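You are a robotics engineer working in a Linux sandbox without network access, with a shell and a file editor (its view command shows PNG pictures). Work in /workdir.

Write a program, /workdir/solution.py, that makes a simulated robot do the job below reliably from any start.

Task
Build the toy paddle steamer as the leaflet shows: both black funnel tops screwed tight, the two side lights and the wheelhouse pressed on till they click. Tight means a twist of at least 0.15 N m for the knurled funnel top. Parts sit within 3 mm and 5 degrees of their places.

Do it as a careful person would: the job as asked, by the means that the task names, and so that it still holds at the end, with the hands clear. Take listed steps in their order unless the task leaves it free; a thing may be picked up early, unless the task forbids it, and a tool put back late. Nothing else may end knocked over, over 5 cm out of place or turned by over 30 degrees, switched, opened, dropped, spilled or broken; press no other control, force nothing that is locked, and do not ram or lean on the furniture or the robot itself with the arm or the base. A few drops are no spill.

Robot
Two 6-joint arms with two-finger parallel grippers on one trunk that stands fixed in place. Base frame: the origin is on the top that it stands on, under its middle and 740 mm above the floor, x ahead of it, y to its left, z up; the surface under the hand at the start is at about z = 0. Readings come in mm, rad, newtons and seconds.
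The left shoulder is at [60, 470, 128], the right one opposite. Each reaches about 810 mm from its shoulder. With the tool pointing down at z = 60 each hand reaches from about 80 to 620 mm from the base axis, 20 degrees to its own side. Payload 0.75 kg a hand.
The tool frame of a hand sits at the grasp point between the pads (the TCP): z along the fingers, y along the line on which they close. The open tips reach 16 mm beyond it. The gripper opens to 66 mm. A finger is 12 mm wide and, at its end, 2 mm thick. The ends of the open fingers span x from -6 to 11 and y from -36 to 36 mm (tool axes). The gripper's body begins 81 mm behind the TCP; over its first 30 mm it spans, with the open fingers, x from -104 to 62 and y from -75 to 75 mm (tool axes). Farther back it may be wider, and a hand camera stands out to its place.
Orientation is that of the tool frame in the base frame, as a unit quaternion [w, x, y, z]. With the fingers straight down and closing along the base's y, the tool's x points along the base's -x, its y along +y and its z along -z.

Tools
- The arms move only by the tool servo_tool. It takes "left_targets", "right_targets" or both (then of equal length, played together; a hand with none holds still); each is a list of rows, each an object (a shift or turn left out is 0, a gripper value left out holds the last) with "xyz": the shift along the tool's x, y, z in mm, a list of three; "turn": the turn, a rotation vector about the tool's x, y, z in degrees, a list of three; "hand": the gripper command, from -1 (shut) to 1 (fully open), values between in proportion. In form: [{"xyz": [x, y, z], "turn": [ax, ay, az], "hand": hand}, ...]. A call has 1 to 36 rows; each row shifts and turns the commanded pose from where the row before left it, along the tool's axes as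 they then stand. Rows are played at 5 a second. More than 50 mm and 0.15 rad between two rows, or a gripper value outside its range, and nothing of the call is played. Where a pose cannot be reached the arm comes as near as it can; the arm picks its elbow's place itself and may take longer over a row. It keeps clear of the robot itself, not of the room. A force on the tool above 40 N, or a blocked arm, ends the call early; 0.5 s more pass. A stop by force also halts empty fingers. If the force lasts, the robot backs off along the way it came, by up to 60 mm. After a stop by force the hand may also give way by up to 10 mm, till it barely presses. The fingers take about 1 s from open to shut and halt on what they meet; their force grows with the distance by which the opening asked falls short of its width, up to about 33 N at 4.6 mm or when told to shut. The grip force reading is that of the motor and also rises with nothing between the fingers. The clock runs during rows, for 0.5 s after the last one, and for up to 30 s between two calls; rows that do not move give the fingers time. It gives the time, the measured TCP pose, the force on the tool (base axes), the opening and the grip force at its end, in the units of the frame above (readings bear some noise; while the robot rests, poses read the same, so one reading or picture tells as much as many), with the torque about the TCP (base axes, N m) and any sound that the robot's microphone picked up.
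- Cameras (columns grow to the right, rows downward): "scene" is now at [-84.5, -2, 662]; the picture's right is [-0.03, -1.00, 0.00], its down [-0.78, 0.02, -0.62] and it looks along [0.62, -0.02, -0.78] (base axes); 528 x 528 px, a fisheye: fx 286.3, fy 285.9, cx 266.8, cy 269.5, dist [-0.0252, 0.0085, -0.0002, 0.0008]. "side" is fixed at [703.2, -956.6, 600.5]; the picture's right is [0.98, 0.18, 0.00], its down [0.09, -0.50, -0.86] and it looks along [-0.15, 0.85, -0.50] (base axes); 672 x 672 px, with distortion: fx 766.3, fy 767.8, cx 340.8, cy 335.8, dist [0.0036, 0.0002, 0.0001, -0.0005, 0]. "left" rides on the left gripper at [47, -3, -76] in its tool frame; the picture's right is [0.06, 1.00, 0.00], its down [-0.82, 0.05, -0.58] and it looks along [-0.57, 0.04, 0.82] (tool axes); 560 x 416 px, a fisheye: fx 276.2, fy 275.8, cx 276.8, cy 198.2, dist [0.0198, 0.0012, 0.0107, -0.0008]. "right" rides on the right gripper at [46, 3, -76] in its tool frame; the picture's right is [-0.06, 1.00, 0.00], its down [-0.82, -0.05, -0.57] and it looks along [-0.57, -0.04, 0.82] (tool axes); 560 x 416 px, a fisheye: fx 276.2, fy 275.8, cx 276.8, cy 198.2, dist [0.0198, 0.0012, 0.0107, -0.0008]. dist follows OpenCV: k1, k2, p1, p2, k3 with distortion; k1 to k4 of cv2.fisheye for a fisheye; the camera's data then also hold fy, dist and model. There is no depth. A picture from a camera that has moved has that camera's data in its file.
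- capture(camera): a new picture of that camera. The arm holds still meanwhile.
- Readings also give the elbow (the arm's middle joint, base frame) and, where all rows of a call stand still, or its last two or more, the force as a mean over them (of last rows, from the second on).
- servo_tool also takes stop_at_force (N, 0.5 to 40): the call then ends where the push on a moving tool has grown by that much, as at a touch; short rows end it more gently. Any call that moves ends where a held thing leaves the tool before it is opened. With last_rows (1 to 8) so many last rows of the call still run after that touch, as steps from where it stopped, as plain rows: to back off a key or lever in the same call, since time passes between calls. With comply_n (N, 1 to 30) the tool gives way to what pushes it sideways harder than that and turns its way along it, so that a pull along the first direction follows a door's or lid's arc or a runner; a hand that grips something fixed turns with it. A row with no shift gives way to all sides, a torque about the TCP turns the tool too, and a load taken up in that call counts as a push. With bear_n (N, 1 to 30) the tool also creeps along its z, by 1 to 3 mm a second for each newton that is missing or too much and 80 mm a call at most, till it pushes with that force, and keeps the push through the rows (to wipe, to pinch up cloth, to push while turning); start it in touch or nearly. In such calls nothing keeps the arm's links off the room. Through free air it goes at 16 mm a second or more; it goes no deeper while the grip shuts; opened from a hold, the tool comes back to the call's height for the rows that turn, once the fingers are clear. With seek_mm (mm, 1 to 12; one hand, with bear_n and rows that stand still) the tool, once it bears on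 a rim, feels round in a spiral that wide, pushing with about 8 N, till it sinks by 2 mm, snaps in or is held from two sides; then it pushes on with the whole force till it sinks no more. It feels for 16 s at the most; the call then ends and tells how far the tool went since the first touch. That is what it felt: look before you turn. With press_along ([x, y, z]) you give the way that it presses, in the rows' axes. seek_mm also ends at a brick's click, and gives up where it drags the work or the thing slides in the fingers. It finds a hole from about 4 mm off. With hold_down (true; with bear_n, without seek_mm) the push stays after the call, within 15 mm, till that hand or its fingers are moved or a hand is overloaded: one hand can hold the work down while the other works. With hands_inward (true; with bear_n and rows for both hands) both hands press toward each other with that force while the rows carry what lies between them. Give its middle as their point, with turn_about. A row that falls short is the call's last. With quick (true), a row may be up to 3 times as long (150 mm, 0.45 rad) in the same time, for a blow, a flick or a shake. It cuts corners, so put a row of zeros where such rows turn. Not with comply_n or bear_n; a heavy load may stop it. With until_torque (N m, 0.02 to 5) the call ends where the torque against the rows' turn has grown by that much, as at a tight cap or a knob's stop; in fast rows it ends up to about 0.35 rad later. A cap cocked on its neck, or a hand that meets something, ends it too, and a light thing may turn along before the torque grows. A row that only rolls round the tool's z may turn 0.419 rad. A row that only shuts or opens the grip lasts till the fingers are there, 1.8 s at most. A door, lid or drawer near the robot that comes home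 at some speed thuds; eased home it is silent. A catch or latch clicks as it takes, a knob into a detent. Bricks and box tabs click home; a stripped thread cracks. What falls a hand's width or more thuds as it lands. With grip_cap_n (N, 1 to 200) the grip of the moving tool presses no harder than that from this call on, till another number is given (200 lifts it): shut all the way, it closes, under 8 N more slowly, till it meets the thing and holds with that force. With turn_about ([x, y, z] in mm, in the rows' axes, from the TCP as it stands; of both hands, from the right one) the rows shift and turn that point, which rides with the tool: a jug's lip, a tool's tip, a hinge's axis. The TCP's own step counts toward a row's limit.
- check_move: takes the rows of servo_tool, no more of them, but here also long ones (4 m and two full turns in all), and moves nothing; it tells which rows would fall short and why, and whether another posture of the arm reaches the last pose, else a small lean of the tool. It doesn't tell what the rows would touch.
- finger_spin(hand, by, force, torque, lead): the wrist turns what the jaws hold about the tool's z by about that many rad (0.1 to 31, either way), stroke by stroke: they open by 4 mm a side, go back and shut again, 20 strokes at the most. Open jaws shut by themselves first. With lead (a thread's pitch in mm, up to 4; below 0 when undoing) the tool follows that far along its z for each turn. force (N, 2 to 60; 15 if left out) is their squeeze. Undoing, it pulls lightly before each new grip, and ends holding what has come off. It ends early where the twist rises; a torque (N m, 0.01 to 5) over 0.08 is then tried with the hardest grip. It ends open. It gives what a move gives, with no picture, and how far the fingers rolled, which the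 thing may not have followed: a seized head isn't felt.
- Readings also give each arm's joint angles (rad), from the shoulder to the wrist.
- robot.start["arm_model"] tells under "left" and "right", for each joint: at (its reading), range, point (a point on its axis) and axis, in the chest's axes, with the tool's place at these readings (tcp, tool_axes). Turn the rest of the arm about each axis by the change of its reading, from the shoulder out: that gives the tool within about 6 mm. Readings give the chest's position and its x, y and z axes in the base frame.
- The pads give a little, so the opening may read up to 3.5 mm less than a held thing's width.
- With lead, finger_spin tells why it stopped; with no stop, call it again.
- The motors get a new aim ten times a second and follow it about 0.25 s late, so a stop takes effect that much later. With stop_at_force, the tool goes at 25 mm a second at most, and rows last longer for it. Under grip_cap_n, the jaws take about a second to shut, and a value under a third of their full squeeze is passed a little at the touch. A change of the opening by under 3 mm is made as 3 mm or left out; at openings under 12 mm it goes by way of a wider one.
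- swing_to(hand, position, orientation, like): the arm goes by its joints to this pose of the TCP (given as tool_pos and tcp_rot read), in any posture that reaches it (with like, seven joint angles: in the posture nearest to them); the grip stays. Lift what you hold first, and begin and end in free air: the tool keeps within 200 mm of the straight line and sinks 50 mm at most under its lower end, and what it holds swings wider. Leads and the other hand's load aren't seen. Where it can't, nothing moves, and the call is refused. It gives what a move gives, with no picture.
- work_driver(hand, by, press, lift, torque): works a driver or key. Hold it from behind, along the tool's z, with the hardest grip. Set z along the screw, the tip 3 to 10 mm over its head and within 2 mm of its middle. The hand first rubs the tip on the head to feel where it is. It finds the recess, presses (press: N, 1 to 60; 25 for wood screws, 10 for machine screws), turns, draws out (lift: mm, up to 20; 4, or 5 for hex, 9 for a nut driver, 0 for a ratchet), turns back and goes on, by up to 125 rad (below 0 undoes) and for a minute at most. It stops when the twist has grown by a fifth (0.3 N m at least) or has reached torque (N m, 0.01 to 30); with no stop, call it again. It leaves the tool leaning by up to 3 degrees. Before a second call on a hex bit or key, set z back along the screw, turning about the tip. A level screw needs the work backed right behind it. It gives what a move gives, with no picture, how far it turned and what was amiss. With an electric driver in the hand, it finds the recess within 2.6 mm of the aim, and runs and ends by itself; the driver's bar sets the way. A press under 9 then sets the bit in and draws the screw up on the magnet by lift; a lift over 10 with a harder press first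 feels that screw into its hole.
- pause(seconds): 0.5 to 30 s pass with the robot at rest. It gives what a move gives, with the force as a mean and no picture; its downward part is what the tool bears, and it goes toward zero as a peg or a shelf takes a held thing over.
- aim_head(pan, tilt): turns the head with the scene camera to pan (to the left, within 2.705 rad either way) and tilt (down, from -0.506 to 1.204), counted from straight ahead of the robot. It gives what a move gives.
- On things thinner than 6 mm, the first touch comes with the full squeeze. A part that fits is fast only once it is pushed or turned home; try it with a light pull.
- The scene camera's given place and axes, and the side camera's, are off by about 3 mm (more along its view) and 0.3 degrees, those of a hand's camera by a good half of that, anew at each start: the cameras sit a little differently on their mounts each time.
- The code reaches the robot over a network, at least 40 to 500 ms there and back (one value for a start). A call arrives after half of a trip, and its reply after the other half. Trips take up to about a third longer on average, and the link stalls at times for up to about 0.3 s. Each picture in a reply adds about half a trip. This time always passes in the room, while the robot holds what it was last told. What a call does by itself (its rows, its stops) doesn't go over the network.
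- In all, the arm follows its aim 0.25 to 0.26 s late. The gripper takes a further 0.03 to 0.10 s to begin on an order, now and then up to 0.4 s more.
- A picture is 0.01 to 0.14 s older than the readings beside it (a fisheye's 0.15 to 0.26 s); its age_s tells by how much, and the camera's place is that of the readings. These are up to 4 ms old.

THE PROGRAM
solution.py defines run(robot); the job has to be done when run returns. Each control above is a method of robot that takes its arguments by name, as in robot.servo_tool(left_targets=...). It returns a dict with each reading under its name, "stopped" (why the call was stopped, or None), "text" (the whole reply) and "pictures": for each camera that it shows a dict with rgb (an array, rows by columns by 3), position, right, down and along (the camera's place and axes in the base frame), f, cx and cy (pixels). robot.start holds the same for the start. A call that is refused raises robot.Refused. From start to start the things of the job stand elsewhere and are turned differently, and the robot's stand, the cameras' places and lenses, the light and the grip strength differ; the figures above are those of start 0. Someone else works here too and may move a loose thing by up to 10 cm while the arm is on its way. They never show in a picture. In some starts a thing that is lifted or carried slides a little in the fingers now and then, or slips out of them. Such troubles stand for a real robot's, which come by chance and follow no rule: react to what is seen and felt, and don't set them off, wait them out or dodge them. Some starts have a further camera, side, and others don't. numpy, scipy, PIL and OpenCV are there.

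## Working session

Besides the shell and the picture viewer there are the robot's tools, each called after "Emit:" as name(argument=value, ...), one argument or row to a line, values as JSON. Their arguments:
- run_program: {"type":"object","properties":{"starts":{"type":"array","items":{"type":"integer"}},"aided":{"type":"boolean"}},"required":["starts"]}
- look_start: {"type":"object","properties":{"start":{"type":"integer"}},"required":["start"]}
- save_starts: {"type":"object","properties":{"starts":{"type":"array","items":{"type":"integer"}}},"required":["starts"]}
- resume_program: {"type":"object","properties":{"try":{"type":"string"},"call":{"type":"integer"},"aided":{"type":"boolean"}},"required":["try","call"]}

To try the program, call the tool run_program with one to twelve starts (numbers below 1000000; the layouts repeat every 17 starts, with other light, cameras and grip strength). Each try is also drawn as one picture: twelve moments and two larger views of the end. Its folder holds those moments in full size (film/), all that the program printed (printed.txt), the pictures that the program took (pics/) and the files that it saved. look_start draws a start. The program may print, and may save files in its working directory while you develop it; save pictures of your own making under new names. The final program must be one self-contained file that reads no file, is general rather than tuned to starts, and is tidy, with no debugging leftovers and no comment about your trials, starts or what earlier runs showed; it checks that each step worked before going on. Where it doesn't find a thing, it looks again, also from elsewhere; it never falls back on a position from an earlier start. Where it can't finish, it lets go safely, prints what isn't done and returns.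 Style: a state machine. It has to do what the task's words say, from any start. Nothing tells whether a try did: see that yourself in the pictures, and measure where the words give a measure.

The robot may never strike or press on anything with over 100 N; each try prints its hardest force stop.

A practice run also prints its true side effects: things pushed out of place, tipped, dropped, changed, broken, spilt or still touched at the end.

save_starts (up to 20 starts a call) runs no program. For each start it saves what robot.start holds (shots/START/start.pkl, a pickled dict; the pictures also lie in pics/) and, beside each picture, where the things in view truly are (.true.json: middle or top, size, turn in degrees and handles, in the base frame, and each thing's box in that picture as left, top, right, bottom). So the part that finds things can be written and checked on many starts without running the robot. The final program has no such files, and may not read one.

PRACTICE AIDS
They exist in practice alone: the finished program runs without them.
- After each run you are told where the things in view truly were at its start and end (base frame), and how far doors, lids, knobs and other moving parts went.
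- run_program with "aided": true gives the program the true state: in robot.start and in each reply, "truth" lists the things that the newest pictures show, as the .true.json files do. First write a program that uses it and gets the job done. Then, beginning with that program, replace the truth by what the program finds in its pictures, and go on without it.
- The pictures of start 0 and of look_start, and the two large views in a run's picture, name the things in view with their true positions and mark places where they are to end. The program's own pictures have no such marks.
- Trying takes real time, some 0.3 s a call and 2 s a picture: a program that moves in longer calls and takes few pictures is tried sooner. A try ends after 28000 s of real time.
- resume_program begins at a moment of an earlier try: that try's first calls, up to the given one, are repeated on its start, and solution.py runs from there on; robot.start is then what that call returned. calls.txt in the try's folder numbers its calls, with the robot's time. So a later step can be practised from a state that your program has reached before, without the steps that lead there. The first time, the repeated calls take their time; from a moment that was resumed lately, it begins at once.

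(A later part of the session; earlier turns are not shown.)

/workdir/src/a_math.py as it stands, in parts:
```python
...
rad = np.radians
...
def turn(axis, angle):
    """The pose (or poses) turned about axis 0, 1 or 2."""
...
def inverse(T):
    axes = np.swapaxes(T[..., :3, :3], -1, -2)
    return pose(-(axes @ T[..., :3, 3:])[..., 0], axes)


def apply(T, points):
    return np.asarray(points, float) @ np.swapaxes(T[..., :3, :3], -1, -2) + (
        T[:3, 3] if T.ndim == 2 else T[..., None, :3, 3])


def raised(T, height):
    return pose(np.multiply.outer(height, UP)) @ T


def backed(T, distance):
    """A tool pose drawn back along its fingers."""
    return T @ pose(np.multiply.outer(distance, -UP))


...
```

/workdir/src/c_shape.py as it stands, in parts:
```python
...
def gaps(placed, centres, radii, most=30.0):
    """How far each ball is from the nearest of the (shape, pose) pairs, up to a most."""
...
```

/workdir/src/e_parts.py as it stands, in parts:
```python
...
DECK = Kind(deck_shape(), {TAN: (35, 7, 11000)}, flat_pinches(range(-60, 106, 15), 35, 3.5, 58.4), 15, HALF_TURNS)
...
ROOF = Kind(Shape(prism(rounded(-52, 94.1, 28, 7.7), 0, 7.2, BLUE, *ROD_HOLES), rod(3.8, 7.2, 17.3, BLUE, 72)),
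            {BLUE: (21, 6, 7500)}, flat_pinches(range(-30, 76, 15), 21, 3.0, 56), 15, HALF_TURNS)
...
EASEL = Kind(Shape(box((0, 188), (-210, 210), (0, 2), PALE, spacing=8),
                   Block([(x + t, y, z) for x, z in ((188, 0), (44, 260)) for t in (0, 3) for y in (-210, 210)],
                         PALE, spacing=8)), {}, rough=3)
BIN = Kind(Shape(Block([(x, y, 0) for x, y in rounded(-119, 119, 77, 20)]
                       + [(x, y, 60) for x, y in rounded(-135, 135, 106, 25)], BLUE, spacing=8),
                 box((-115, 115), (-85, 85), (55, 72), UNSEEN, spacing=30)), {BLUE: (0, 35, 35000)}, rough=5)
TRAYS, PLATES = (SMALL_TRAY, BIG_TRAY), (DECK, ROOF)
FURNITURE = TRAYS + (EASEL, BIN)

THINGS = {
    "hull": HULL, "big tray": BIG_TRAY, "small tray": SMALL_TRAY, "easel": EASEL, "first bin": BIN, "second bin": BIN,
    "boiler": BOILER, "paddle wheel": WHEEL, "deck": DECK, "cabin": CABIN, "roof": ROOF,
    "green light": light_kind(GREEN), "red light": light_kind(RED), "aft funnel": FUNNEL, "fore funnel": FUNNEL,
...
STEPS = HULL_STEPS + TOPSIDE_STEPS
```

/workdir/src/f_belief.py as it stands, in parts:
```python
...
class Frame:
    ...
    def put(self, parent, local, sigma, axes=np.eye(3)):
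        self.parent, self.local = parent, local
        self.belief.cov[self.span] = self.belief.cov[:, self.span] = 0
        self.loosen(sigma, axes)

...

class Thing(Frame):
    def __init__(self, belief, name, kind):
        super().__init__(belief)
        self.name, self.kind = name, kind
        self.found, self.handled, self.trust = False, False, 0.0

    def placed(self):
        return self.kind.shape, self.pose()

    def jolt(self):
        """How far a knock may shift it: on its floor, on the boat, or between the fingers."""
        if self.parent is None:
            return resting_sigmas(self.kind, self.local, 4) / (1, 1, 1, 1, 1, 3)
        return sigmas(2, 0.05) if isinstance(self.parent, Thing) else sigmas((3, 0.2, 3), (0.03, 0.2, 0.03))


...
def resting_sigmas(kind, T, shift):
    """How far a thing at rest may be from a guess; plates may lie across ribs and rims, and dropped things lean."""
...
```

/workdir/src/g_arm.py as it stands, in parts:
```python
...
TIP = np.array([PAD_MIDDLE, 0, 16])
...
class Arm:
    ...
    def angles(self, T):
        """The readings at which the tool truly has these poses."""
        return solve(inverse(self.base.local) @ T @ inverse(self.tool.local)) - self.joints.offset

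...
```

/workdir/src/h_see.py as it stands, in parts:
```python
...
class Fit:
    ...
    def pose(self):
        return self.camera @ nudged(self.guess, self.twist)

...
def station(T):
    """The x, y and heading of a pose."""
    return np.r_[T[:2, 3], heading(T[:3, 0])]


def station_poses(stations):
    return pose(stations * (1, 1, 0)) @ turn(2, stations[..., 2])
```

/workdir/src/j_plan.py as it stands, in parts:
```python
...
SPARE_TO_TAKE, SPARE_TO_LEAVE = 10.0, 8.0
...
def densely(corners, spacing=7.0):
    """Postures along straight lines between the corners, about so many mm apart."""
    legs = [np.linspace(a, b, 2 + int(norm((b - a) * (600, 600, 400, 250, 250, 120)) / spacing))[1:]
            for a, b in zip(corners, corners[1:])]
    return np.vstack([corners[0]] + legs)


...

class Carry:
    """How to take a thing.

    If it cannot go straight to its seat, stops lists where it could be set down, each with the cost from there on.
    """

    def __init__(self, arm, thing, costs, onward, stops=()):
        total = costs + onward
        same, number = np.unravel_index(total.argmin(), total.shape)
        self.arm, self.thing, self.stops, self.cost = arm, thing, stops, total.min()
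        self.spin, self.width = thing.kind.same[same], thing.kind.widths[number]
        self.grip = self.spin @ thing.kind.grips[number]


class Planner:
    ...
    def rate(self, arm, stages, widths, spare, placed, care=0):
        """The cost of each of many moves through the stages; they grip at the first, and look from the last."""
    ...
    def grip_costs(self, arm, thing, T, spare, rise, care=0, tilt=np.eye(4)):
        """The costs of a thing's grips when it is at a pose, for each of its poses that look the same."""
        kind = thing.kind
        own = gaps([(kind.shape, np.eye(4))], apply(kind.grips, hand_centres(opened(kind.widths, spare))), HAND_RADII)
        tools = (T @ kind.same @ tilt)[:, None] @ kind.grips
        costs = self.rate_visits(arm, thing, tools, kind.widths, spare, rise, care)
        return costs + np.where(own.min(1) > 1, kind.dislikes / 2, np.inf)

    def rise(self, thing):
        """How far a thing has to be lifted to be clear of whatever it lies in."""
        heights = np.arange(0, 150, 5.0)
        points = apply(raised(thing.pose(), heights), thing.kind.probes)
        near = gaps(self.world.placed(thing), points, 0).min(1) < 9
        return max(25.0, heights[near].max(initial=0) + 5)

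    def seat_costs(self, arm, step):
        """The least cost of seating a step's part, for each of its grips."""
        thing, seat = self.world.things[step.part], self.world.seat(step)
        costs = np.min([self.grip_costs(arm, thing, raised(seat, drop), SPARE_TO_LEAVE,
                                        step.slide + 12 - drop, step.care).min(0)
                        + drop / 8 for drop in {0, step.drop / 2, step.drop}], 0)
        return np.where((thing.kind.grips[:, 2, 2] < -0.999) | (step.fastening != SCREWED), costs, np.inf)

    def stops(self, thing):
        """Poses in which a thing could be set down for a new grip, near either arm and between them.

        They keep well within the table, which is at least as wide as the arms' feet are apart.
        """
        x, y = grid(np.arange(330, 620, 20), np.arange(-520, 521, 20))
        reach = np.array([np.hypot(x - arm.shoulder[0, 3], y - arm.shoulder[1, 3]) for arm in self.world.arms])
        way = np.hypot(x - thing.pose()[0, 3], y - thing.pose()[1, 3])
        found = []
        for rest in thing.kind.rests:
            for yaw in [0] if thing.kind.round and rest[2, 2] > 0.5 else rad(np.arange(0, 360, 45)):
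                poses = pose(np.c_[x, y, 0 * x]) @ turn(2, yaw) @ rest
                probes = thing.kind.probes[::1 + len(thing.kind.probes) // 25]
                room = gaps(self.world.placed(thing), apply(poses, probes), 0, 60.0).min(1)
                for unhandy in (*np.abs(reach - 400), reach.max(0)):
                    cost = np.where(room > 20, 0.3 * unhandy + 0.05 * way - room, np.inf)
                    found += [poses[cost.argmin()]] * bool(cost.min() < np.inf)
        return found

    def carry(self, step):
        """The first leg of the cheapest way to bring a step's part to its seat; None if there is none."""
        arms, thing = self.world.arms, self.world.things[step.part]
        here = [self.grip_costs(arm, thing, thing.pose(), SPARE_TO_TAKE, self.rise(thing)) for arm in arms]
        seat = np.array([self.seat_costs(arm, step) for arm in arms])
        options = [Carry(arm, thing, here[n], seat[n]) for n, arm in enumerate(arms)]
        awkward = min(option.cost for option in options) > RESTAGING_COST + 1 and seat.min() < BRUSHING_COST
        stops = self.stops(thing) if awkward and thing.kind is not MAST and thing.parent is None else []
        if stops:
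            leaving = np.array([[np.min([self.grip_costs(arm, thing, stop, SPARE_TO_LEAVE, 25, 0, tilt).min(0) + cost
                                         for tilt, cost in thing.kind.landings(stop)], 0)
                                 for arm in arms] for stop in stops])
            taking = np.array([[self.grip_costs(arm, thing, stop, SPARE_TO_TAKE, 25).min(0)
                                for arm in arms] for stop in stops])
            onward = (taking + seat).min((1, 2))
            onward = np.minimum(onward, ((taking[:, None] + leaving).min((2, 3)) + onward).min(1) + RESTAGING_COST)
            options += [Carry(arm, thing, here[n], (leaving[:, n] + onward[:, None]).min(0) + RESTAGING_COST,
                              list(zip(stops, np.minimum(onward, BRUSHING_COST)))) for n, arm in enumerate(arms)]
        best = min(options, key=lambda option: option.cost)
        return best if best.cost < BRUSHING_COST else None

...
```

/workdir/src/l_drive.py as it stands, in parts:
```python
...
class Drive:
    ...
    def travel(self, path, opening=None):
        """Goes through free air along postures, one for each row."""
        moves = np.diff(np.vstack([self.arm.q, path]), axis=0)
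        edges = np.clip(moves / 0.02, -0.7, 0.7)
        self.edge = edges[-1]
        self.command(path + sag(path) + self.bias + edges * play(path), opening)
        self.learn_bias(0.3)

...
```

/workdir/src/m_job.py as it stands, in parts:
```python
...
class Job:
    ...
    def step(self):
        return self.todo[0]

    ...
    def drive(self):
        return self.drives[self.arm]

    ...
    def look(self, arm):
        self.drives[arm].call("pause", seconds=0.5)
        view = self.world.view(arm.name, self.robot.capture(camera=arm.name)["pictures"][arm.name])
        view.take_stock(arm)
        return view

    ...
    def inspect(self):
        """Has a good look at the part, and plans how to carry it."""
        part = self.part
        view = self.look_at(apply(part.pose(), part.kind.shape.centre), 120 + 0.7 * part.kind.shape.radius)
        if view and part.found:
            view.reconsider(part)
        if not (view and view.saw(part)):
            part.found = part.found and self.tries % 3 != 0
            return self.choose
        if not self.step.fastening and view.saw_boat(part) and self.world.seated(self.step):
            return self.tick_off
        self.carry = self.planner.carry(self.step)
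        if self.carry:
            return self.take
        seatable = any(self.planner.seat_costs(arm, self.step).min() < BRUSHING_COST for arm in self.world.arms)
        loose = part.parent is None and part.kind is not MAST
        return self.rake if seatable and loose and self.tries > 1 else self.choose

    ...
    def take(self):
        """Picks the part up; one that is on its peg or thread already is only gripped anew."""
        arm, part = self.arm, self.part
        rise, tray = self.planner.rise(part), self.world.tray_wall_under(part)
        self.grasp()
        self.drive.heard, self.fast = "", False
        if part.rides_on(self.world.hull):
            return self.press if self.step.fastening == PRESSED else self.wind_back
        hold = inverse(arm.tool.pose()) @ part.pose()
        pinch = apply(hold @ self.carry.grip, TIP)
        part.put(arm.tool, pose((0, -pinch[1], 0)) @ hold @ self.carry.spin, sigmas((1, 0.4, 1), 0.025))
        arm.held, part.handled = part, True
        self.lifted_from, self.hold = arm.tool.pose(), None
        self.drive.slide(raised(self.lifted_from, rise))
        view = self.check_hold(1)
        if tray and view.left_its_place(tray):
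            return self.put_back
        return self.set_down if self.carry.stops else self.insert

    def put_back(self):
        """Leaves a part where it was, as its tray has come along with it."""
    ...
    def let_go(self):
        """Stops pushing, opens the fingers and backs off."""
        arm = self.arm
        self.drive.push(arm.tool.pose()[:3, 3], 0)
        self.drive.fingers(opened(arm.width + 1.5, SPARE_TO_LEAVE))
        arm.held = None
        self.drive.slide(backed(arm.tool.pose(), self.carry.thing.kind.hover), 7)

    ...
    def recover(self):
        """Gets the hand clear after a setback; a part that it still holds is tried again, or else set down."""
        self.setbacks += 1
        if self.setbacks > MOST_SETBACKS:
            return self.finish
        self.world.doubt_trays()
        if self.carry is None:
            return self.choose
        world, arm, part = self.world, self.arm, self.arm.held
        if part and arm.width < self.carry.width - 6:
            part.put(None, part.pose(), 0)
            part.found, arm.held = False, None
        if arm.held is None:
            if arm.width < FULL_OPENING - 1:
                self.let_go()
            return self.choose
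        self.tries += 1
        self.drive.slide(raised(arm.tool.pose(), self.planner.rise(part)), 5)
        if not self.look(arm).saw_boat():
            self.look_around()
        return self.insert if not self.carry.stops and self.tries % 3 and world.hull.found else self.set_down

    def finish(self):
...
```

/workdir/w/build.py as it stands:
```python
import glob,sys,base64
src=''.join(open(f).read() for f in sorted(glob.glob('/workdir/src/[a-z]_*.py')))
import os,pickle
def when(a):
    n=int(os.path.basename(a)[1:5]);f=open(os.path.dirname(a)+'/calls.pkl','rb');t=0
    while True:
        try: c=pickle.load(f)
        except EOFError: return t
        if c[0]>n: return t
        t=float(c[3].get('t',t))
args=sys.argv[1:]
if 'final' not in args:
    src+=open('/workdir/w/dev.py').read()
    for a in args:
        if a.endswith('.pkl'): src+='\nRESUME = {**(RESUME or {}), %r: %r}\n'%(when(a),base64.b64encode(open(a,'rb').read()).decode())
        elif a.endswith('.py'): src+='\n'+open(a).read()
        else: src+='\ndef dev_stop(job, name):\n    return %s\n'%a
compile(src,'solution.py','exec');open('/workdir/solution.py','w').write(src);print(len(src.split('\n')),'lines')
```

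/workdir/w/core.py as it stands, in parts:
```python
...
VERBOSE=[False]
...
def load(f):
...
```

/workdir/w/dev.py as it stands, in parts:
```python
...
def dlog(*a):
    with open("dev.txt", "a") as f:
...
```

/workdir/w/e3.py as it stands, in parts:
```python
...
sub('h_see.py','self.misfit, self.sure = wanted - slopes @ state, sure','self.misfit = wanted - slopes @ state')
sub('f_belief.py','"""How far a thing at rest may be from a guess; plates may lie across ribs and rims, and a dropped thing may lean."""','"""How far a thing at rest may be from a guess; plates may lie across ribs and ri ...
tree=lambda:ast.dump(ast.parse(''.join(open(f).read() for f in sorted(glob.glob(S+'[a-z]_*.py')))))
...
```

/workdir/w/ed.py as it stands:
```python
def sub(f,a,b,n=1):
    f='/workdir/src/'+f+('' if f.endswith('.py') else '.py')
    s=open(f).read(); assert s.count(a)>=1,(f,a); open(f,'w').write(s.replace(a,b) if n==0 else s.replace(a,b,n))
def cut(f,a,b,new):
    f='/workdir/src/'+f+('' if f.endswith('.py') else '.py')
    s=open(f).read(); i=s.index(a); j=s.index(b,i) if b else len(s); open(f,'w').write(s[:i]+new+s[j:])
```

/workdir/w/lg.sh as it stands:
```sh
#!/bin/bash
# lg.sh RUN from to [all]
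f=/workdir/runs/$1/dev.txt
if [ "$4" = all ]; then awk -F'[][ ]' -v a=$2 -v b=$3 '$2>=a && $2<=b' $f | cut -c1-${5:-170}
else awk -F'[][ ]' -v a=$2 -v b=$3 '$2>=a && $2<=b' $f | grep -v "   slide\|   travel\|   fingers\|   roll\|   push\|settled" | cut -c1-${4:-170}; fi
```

```bash
cd /workdir/w; cat > e70.py <<'EOF'
from ed import *
sub('e_parts','''FURNITURE = TRAYS + (EASEL, BIN)
''','''FURNITURE = TRAYS + (EASEL, BIN)

# A plate that lies upside down, on its pegs, has the outline of an upright one in this pose.
PROPPED = {DECK: raised(turn(1, -0.056), 11.6), ROOF: raised(turn(1, -0.081), 4.2)}
''')
sub('f_belief','''class Thing(Frame):
    def __init__''','''class Thing(Frame):
    """Something on the table. A plate that has fallen counts as upturned till it is seen to lie low."""

    upturned = False

    def __init__''')
sub('f_belief','''    def jolt(self):''','''    def lies_low(self):
        """Whether there is no room under it for pegs that point down."""
        return apply(self.pose(), self.kind.shape.points)[:, 2].max() < self.kind.shape.high[2] + 7

    def jolt(self):''')
sub('j_plan','''class Carry:''','''def overturn(kind, T, grips):
    """Tool poses, for each grip, that turn a plate over its stern and lay it down where it lay.

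    The wrist takes it past the upright; from there on its stern drags, and it swivels between the fingertips.
    """
    angle, stern, bow = np.arange(5, 176, 10), kind.shape.low[0], kind.shape.high[0]
    heels = np.c_[np.interp(angle, (0, 90), (stern, bow)), 0 * angle,
                  np.interp(angle, (0, 80, 100, 175), (30, 8, -3, 3))]
    plates = station_poses(station(T)) @ pose(heels) @ turn(1, -rad(angle)) @ pose((-stern, 0, -4))
    swivels = np.outer(np.interp(angle, (100, 135, 175), (0, 35, 115)), grips[:, 1, 1])
    return plates[:, None] @ grips @ pose(TIP) @ turn(1, rad(swivels)) @ pose(-TIP)


class Carry:''')
sub('j_plan','''    def stops(self, thing):''','''    def overturn_costs(self, arm, thing, T):
        """The cost of turning a plate over at a pose, for each of its grips; it has to lie clear of all else."""
        kind, placed = thing.kind, self.world.placed(thing)
        costs = np.full(len(kind.grips), np.inf)
        if gaps(placed, apply(T, kind.probes), 0).min() > 8:
            fore = apply(kind.grips, TIP[None])[:, 0, 0] > kind.shape.high[0] - 60
            tools = overturn(kind, T, kind.grips[fore])
            costs[fore] = self.rate(arm, [*tools, backed(tools[-1], kind.hover)], kind.widths[fore],
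                                    SPARE_TO_LEAVE, placed)
        return costs

    def stops(self, thing):''')
sub('j_plan','''        for rest in thing.kind.rests:
            for yaw in [0] if''','''        for rest in [PROPPED[thing.kind]] if thing.upturned else thing.kind.rests:
            for yaw in [0] if''')
sub('j_plan','''        """The first leg of the cheapest way to bring a step's part to its seat; None if there is none."""
        arms, thing = self.world.arms, self.world.things[step.part]
        here = [self.grip_costs(arm, thing, thing.pose(), SPARE_TO_TAKE, self.rise(thing)) for arm in arms]
        seat = np.array([self.seat_costs(arm, step) for arm in arms])
        options = [Carry(arm, thing, here[n], seat[n]) for n, arm in enumerate(arms)]
''','''        """The first leg of the cheapest way to seat a step's part, or to turn it over; None if there is none."""
        arms, thing = self.world.arms, self.world.things[step.part]
        seat = np.array([self.seat_costs(arm, step) for arm in arms])

        def last_leg(T):
            return [self.overturn_costs(arm, thing, T) for arm in arms] if thing.upturned else seat

        here = [self.grip_costs(arm, thing, thing.pose(), SPARE_TO_TAKE, self.rise(thing)) for arm in arms]
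        options = [Carry(arm, thing, *costs) for arm, *costs in zip(arms, here, last_leg(thing.pose()))]
''')
sub('j_plan','''onward = (taking + seat).min((1, 2))''','''onward = (taking + [last_leg(stop) for stop in stops]).min((1, 2))''')
sub('m_job','''        self.carry = self.planner.carry(self.step)
''','''        part.upturned = part.upturned and not part.lies_low()
        self.carry = self.planner.carry(self.step)
''')
sub('m_job','''        return self.set_down if self.carry.stops else self.insert

''','''        return self.set_down if self.carry.stops else self.turn_over if part.upturned else self.insert

    def turn_over(self):
        """Turns the held plate over, end over end."""
        arm, part, shape = self.arm, self.part, self.part.kind.shape
        before = self.lifted_from @ part.local
        tools = overturn(part.kind, before, inverse(part.local)[None])[:, 0]
        after = station_poses(station(before)) @ pose((shape.low[0] + shape.high[0], 0, 0)) @ turn(2, np.pi)
        part.put(None, after, resting_sigmas(part.kind, after, 12))
        arm.held = None
        self.drive.travel(densely([arm.q, *arm.angles(tools)], 12)[1:])
        self.let_go()
        self.look(arm)
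        return self.choose

''')
sub('m_job','''            part.found, arm.held = False, None
''','''            part.found, part.upturned, arm.held = False, part.kind in PLATES, None
''')
sub('m_job','''        return self.insert if not self.carry.stops and self.tries % 3 and world.hull.found else self.set_down
''','''        again = self.tries % 3 and world.hull.found and not (self.carry.stops or part.upturned)
        return self.insert if again else self.set_down
''')
EOF
python e70.py; cat > t70.py <<'EOF'
from core import *
import core
core.VERBOSE[0]=True
job=load('/workdir/runs/046_start341/s0441_take.pkl')
part=job.part; part.upturned=True
print(part.lies_low(), apply(part.pose(), part.kind.shape.points)[:, 2].max(), station(part.pose()))
c=job.planner.carry(job.step)
print(apply(c.grip,TIP))
tools=overturn(part.kind,part.pose(),c.grip[None])[:,0]
for T,q in zip(tools,c.arm.angles(tools)): print(apply(T,TIP).round(), T[:3,2], q)
for arm in job.world.arms: print(np.sort(job.planner.overturn_costs(arm,part,part.pose()))[:5])
EOF
python t70.py
```

```text
False 27.878893385163153 [ 508.31 -119.87    1.53]
  plan roof right cost 10.0 lean 5 griptilt 0 w 56.0 at [ 509. -103.   24.] stops 24 5.9s
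[15.  0.  2.]
[509. -97.  32.] [ 0.    0.09 -1.  ] [ 0.71  0.89  0.76  0.    1.38 -0.86]
[510. -82.  41.] [ 0.01  0.26 -0.97] [ 0.68  0.81  0.9   0.14  1.2  -0.93]
[510. -70.  50.] [ 0.02  0.42 -0.91] [ 0.65  0.74  1.04  0.31  1.05 -1.04]
[511. -59.  57.] [ 0.02  0.57 -0.82] [ 0.61  0.7   1.15  0.52  0.92 -1.2 ]
[511. -50.  64.] [ 0.03  0.71 -0.71] [ 0.58  0.68  1.26  0.77  0.83 -1.41]
[511. -43.  69.] [ 0.03  0.82 -0.57] [ 0.55  0.68  1.34  1.05  0.8  -1.66]
[512. -36.  72.] [ 0.04  0.91 -0.42] [ 0.53  0.7   1.4   1.34  0.83 -1.92]
[512. -31.  74.] [ 0.04  0.97 -0.26] [ 0.52  0.75  1.43  1.59  0.91 -2.14]
[512. -26.  72.] [ 0.04  1.   -0.09] [ 0.51  0.83  1.43  1.79  1.03 -2.31]
[512. -30.  67.] [0.04 1.   0.09] [ 0.5   0.92  1.42  1.95  1.19 -2.44]
[511. -41.  63.] [0.04 0.98 0.17] [ 0.49  0.97  1.42  2.    1.29 -2.49]
[511. -52.  60.] [0.04 0.98 0.17] [ 0.47  0.96  1.45  1.99  1.31 -2.5 ]
[511. -63.  55.] [0.04 0.98 0.17] [ 0.45  0.97  1.47  1.98  1.33 -2.52]
[510. -72.  49.] [0.04 0.98 0.17] [ 0.43  0.97  1.48  1.97  1.35 -2.53]
[510. -80.  41.] [0.04 1.   0.  ] [ 0.41  0.89  1.54  1.84  1.22 -2.47]
[510. -86.  32.] [ 0.04  0.98 -0.17] [ 0.41  0.82  1.56  1.69  1.08 -2.38]
[509. -90.  21.] [ 0.04  0.94 -0.34] [ 0.42  0.76  1.56  1.53  0.94 -2.25]
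[509. -92.  11.] [ 0.03  0.87 -0.5 ] [ 0.45  0.73  1.54  1.32  0.83 -2.07]
[inf inf inf inf inf]
[inf inf inf inf inf]
```

```bash
cd /workdir/w; cat > t71.py <<'EOF'
import os;os.environ['OPENBLAS_NUM_THREADS']='1'
from core import *
import core,sys
def states(run):
    seen=set()
    for f in sorted(glob.glob(run+'/s*_take.pkl')):
        job=load(f)
        if job.step.part in('deck','roof') and job.step.part not in seen:
            seen.add(job.step.part); yield job
for run in sorted(glob.glob('/workdir/runs/046*'))[int(sys.argv[1])::2]:
    for job in states(run):
        part=job.part;part.upturned=True;P=job.planner
        t=time.time();stops=P.stops(part);out=[]
        for s in stops:
            for arm in job.world.arms:
                c=P.overturn_costs(arm,part,s)+P.grip_costs(arm,part,s,SPARE_TO_TAKE,25).min(0)
                k=c.argmin();g=part.kind.grips[k]
                if c[k]<100: out.append((round(c[k],1),arm.name[0],tuple((station(s)*(1,1,57.3)).round().astype(int).tolist()),int(apply(g,TIP)[0]),int(np.degrees(np.arcsin(g[0,2])).round()),int(g[1,1].round())))
        c=P.carry(job.step)
        print(run[-8:],part.name,len(stops),len(out),[tuple(float(v) if isinstance(v,float) else v for v in o) for o in sorted(out)[:2]],c and round(c.cost,1),'%.0fs'%(time.time()-t),flush=True)
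EOF
python t71.py 0 > o1.txt 2>&1 & python t71.py 1 > o2.txt 2>&1; wait; cat o1.txt o2.txt
```

```text
start103 deck 24 3 [(6.1, 'r', (330, -380, 90), 104, -40, -1), (6.1, 'r', (330, -320, -90), 104, -30, -1)] 10.6 6s
start103 roof 24 3 [(5.0, 'r', (330, -340, 90), 44, -50, -1), (5.2, 'r', (330, -280, -90), 44, -30, 1)] 9.4 5s
start217 deck 24 2 [(5.8, 'l', (550, 500, 90), 104, -40, 1), (6.5, 'l', (370, 340, -90), 104, -40, -1)] 6.2 8s
start217 roof 24 3 [(5.8, 'r', (330, -360, -90), 74, -50, -1), (7.4, 'r', (330, -380, 90), 59, -20, 1)] 10.4 6s
start318 deck 24 4 [(5.4, 'l', (350, 420, -90), 104, -50, 1), (5.9, 'r', (330, -380, 90), 104, -40, 1)] 10.5 6s
start318 roof 24 5 [(4.6, 'r', (330, -340, -90), 44, -40, -1), (4.7, 'l', (330, 380, -90), 44, -50, 1)] 9.0 5s
start332 deck 24 1 [(6.3, 'r', (330, -340, 90), 104, -40, -1)] 10.8 7s
start332 roof 24 5 [(4.7, 'r', (550, -520, -90), 44, -40, 1), (4.8, 'l', (470, 160, 45), 44, -40, 1)] 9.1 6s
start341 deck 24 3 [(5.8, 'r', (330, -380, 90), 104, -40, 1), (6.0, 'r', (330, -320, -90), 104, -30, -1)] 10.4 6s
start341 roof 24 2 [(5.2, 'r', (330, -280, -90), 44, -40, 1), (5.5, 'r', (330, -340, 90), 44, -30, 1)] 9.7 5s
start351 deck 24 2 [(6.5, 'r', (330, -280, 90), 104, -30, 1), (6.6, 'r', (330, -200, -90), 104, -50, -1)] 10.9 6s
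start351 roof 24 3 [(5.1, 'r', (330, -160, 180), 44, -50, 1), (5.5, 'r', (330, -200, -90), 44, -50, -1)] 9.7 5s
start208 deck 24 2 [(6.3, 'r', (330, -380, 90), 104, -40, -1), (7.1, 'r', (330, -340, -90), 104, -20, -1)] 10.9 6s
start208 roof 24 4 [(4.6, 'r', (330, -340, -90), 44, -40, -1), (4.8, 'r', (330, -380, 90), 44, -40, 1)] 9.1 4s
start309 deck 24 3 [(5.7, 'r', (330, -280, -90), 104, -40, -1), (6.3, 'r', (330, -340, 90), 104, -40, -1)] 10.0 6s
start309 roof 24 4 [(4.9, 'r', (330, -260, -90), 44, -40, 1), (5.1, 'r', (330, -320, 90), 44, -50, -1)] 9.3 5s
start321 deck 24 3 [(5.8, 'l', (330, 280, 90), 104, -40, -1), (6.6, 'r', (330, -340, 90), 104, -30, 1)] 11.0 6s
start321 roof 24 4 [(4.7, 'l', (330, 380, 90), 44, -40, -1), (5.8, 'r', (330, -300, 90), 44, -30, 1)] 10.2 5s
start336 deck 24 2 [(5.8, 'l', (550, 500, 90), 104, -40, 1), (6.6, 'l', (370, 340, -90), 104, -40, -1)] 25.0 7s
start336 roof 24 3 [(7.0, 'r', (330, -360, -90), 74, -50, -1), (7.3, 'r', (330, -380, 90), 59, -20, 1)] 11.5 6s
start350 deck 24 4 [(5.9, 'l', (350, 400, -90), 104, -40, 1), (6.0, 'l', (550, 520, 90), 104, -40, 1)] 10.4 7s
start350 roof 24 3 [(4.7, 'r', (330, -280, -90), 44, -40, -1), (8.1, 'l', (330, 340, 90), 74, -20, 1)] 9.1 5s
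start353 deck 24 1 [(5.8, 'l', (550, 500, 90), 104, -40, 1)] 15.6 8s
start353 roof 24 1 [(7.4, 'r', (330, -380, 90), 59, -20, 1)] 11.9 7s
```

```bash
cd /workdir/w; python build.py ../runs/046_start341/s0421_recover.pkl "job.setbacks >= 6 or job.step.part == 'aft funnel'"; sed -n 418,424p ../runs/046_start341/calls.txt | cut -c1-150
```

```text
3046 lines
418 753.6 s pause
419 753.8 s capture
420 758.8 s servo_tool
421 759.6 s swing_to
422 760.6 s servo_tool
423 761.7 s servo_tool
424 763.7 s servo_tool
```

Emit:
resume_program(
  try="046_start341",
  call=421,
)

```text
start 341: the program ran to its end; ended at 939 s after 96 calls; force stops 0; side effects: none; picture: runs/047_start341/film.png
truly, at the start (base frame, mm): steamer hull middle [524.0, -70.0, 68.0], turned -157.0 degrees; toy boiler middle [537.0, -270.0, 25.0], turned 90.0 degrees; paddle wheel middle [632.0, -272.0, 27.0], turned 90.0 degrees; steamer deck middle [363.0, -365.0, 24.0], turned -62.0 degrees; steamer cabin middle [632.0, -393.0, 21.0], turned -76.0 degrees; cabin roof middle [537.0, -393.0, 21.0], turned 90.0 degrees; steamer funnel middle [457.0, 287.0, 24.0], turned -179.0 degrees; steamer funnel middle [374.0, 185.0, 20.0], turned -7.0 degrees; life ring middle [602.0, 356.0, 9.0], turned -40.0 degrees; flag mast middle [458.0, 357.0, 54.0], turned 90.0 degrees; toy captain middle [593.0, 255.0, 23.0], turned 121.0 degrees; toy sailor middle [562.0, 295.0, 23.0], turned 134.0 degrees; knurled funnel top middle [435.0, 156.0, 8.0], turned 50.0 degrees; knurled funnel top middle [657.0, 246.0, 12.0], turned 103.0 degrees; red side light middle [590.0, 180.0, 8.0], turned 100.0 degrees; green side light middle [481.0, 233.0, 12.0], turned 135.0 degrees
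truly, at the end (base frame, mm): steamer hull middle [373.0, -38.0, 68.0], turned 91.0 degrees; toy boiler middle [373.0, -53.0, 41.0], turned 129.0 degrees; paddle wheel middle [374.0, -181.0, 29.0], turned -89.0 degrees; steamer deck middle [372.0, -15.0, 48.0], turned 91.0 degrees; steamer cabin middle [373.0, -31.0, 59.0], turned 91.0 degrees; cabin roof middle [372.0, -32.0, 85.0], turned 91.0 degrees; steamer funnel middle [456.0, 288.0, 24.0], turned -179.0 degrees; steamer funnel middle [374.0, 185.0, 20.0], turned -7.0 degrees; life ring middle [601.0, 357.0, 9.0], turned -40.0 degrees; flag mast middle [457.0, 358.0, 54.0], turned 90.0 degrees; toy captain middle [592.0, 256.0, 23.0], turned 121.0 degrees; toy sailor middle [561.0, 296.0, 23.0], turned 134.0 degrees; knurled funnel top middle [435.0, 156.0, 8.0], turned 50.0 degrees; knurled funnel top middle [656.0, 247.0, 12.0], turned 103.0 degrees; red side light middle [332.0, 4.0, 46.0], turned -70.0 degrees; green side light middle [412.0, 5.0, 46.0], turned -126.0 degrees
t 938 calls 517 pics 97 real 242 left 9
```

```bash
cd /workdir; w/lg.sh 047_start341 438 490 all 180; ls runs/047_start341/film
```

```text
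[438 794]     travel l 14 at [366. 472. 237.] q [  0 -19 176   0 157   0] off [ 2.9  0.2 -1.5] bias [  5  -2 -10  -2   7   4]
[439 798]     travel r 15 at [ 508. -108.   71.] q [ 69  83  80  -1 139 -87] off [-0.5 -1.   2.7] bias [ 0  6 -8  1  1  2]
[441 799]   look v083 right hull:0.56 roof:0.86 deck:0.27! cabin:0.07! forefun:0.78 mast:0.60 aftfunn:0.78 afttop:0.76 captain:0.70 sailor:0.66 wheelho:0.75 foretop:0.88 smalltr:0.
[442 801]     slide r by [  0.    3.  -29.1] off [ 0.1  0.3 -1.6] ang 5 F [1.3 0.  2.8]
[442 801]     settled 1.5 in 0 off [ 0.1  0.3 -1.6] ang 5
[443 802]     slide r by [  0.1   1.1 -16.4] off [-1.7 -1.1 -3.7] ang 13 F [-5.8 -4.5  1.5]
[444 803]     slide r by [1.7 1.1 3.7] off [ 0.1 -0.6 -0.9] ang 5 F [-1.3  0.  -2.1]
[444 803]     settled 0.9 in 1 off [ 0.1 -0.6 -0.9] ang 5
[445 805]     fingers 0.0 -> 54.8
[446 806]     slide r by [-0. -0. 25.] off [4.4 0.4 2.6] ang 7 F [-1.  -1.4 -4. ]
[448 807]   look v084 right roof:0.78 hull:0.56 deck:0.13! aftfunn:0.67 mast:0.69 afttop:0.80 captain:0.72 sailor:0.59 wheelho:0.79 foretop:0.85 smalltr:0.60
[448 807]   hold h -44.7 -> -43.1 moved [ 0.2  0.1 -0.3  0.  -0.3 -0. ]
[448 807] SET_DOWN roof try 2.0 h -43.1 [371.8 -53.2  90.3]
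[449 815]     travel r 34 at [ 331. -295.   51.] q [ 66   6 213 -14  93 224] off [0.7 1.6 3.3] bias [ 1 -1  7  1 -6  0]
[449 815]   brought to [ 330. -280.    4.] [0.  0.1 1. ] tilt 0
[451 816]   look v085 right roof:0.81 bigtray:0.65
[451 816]   hold h -43.8 -> -43.8 moved [ 0.1 -0.1 -0.1 -0.   0.  -0.1]
[452 818]     slide r by [ -0.5  -1.1 -23.4] off [-1.8 -0.2 -0.2] ang 3 F [0.1 0.3 2.2]
[453 819]     settled 1.5 in 1 off [-0.5  0.3 -1.6] ang 9
[454 820]     slide r by [ 0.5 -0.3 -4.9] off [-0.5  0.4  1.8] ang 6 F [-6.2 -2.9  5. ] touch
[455 821]     push 0 moved [-0.1  0.1  0. ] F [ 3.6  2.4 -1.8]
[456 822]     fingers 64.3 -> 64.8
[457 824]     slide r by [-0.   3.2 44.9] off [-2.  -0.8 -1.8] ang 9 F [ 1.4  0.3 -5.3]
[459 825]   look v086 right roof:0.84 bigtray:0.73
[459 825] CHOOSE roof try 2.0 h -71.9 [372.  -53.1  90.3]
[459 825] INSPECT roof try 3.0 h -71.9 [372.  -53.1  90.3]
[460 834]     travel r 18 at [ 305. -315.  188.] q [ 61 -33 206  -7 120   2] off [-1.1 -0.3 -1.6] bias [-1  0 -1  0 -3 -1]
[462 835]   look v087 right hull:0.57 roof:0.74 deck:0.62 paddlew:0.75 bigtray:0.60 smalltr:0.80
[462 835]   seated False [-227.2   43.5  -72.4] 4.8
[462 835]   plan roof right cost 5.2 lean 35 griptilt 40 w 56.0 at [ 330. -336.   21.] stops 0 3.9s
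[462 835] TAKE roof try 3.0 h -72.4 [371.9 -53.   90.3]
[463 844]     travel r 19 at [ 331. -362.   60.] q [  1  -6 239  71  89 104] off [2.  0.1 1.5] bias [-2  3 -1  0  0  1]
[465 845]   look v088 right roof:0.83 bigtray:0.59
[466 847]     slide r by [ -1.4  15.  -23.5] off [-0.7 -1.5  1.1] ang 10 F [-1.  -1.1  2.4]
[467 848]     settled 1.5 in 1 off [-0.8  1.1  1.7] ang 10
[468 849]     slide r by [  0.9   9.3 -16.3] off [-0.2  0.3 -0.3] ang 3 F [-1.1 -0.7  3.5]
[468 849]     settled 0.9 in 0 off [-0.2  0.3 -0.3] ang 3
[469 851]     fingers 0.0 -> 55.1
[470 852]     slide r by [-0. -0. 25.] off [-0.7  0.4 -2.2] ang 9 F [ 0.1 -0.8 -6.8]
[472 853]   look v089 right roof:0.81 bigtray:0.66
[472 853]   hold h -49.6 -> -49.5 moved [ 0.8  0.2  0.1 -0.1  0.2  0.5]
[472 853] TURN_OVER roof try 3.0 h -49.5 [371.9 -53.   90.3]
[476 879]     travel r 113 at [ 330. -273.   30.] q [ 82  27 196 -33 112 251] off [ 0.6  2.1 -0.5] bias [-2  1 -3 -1  1  5]
[477 880]     push 0 moved [ 0.1 -0.1 -0. ] F [-0.9 -0.9 -0.7]
[478 881]     fingers 64.3 -> 64.8
[479 883]     slide r by [-0.1 15.6 42.2] off [ 0.4 -0.8 -2.3] ang 9 F [ 0.9 -0.6 -5.6]
[481 884]   look v090 right roof:0.82 bigtray:0.68
[481 884] CHOOSE roof try 3.0 h -76.4 [371.9 -53.   90.3]
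[481 884] INSPECT roof try 4.0 h -76.4 [371.9 -53.   90.3]
[482 895]     travel r 27 at [ 332. -358.  178.] q [  23  -27  206   25  125 -148] off [ 1.3 -1.2  1.9] bias [ 0 -1 -2  0  2  1]
[484 896]   look v091 right roof:0.91 hull:0.55 paddlew:0.58 deck:0.48 cabin:0.61 mast:0.44 forefun:0.61 aftfunn:0.71 bigtray:0.61 smalltr:0.66
[484 896]   seated False [-270.9   44.2  -76.6] 0.1
[484 896]   plan roof right cost 2.9 lean 10 griptilt 10 w 56.0 at [ 329. -324.   18.] stops 0 0.6s
[484 896] TAKE roof try 4.0 h -76.7 [371.9 -53.   90.3]
[485 899]     travel r 5 at [ 330. -331.   64.] q [  41   -9  226   14   84 -129] off [1.6 0.3 1.7] bias [ 0  0 -1  1  3  0]
[487 900]   look v092 right roof:0.76 hull:0.47 paddlew:0.64 deck:0.40! cabin:0.49 mast:0.39! aftfunn:0.50! redligh:0.64 bigtray:0.76 smalltr:0.71
[488 902]     slide r by [ -1.2   4.9 -28.2] off [-0.4  0.1  0.4] ang 6 F [ 1.2 -1.   3.7]
[488 902]     settled 1.5 in 0 off [-0.4  0.1  0.4] ang 6
[489 904]     slide r by [  0.5   3.  -18.1] off [ 0.5 -0.   1.4] ang 4 F [ 1.5 -0.6  4.1]
[489 904]     settled 0.9 in 0 off [ 0.5 -0.   1.4] ang 4
[490 905]     fingers 0.0 -> 54.8
00_0s.png
01_30s.png
02_73s.png
03_123s.png
04_170s.png
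05_220s.png
06_280s.png
07_349s.png
08_445s.png
09_628s.png
10_782s.png
11_939s.png
```

View /workdir/runs/047_start341/film.png

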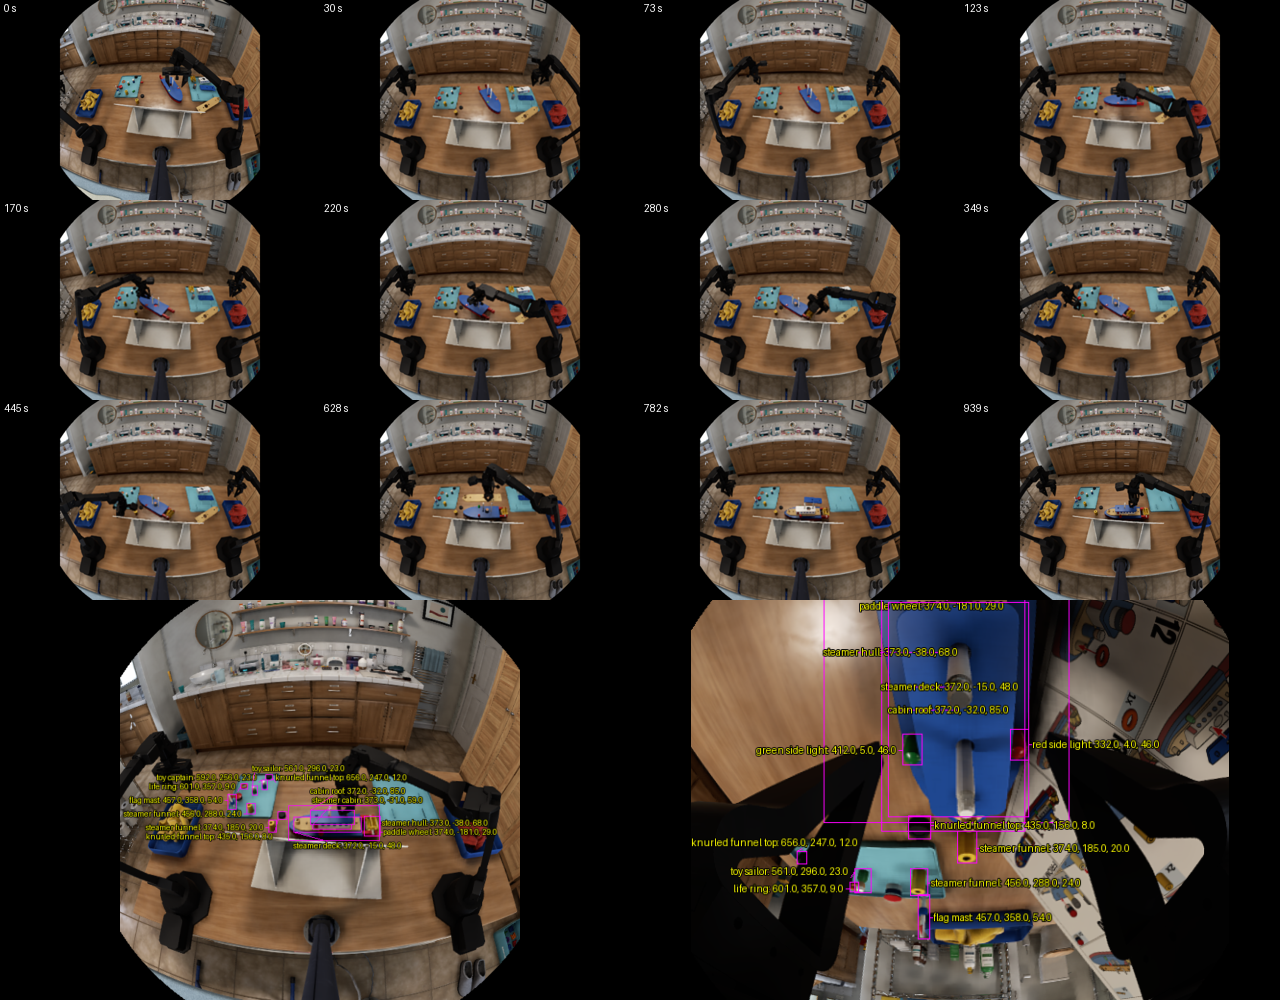

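```bash
cd /workdir/w; cat > x_flip.py <<'EOF'
FLIPPED = set()
_low = Thing.lies_low
def lies_low(self):
    out = _low(self)
    dlog("  lies_low", self.name, out, "top %.1f" % apply(self.pose(), self.kind.shape.points)[:, 2].max(), "up", self.pose()[:3, 2] * 100)
    return out and self.name in FLIPPED
Thing.lies_low = lies_low
_turn_over = Job.turn_over
def turn_over(self):
    part = self.part
    out = _turn_over(self)
    if part.name not in FLIPPED:
        FLIPPED.add(part.name); part.found = False; self.tries = 1
        part.put(None, raised(part.pose(), 150), 0)
    return out
Job.turn_over = turn_over
_survey = Job.survey
def survey(self):
    self.todo = [s for s in STEPS if s.part in ("deck", "cabin", "roof")]
    for n in ("deck", "roof"): self.world.things[n].upturned = True
    return _survey(self)
Job.survey = survey
EOF
python build.py "job.setbacks >= 8 or DEV['t'] > 1200" x_flip.py
```

```text
3067 lines
```

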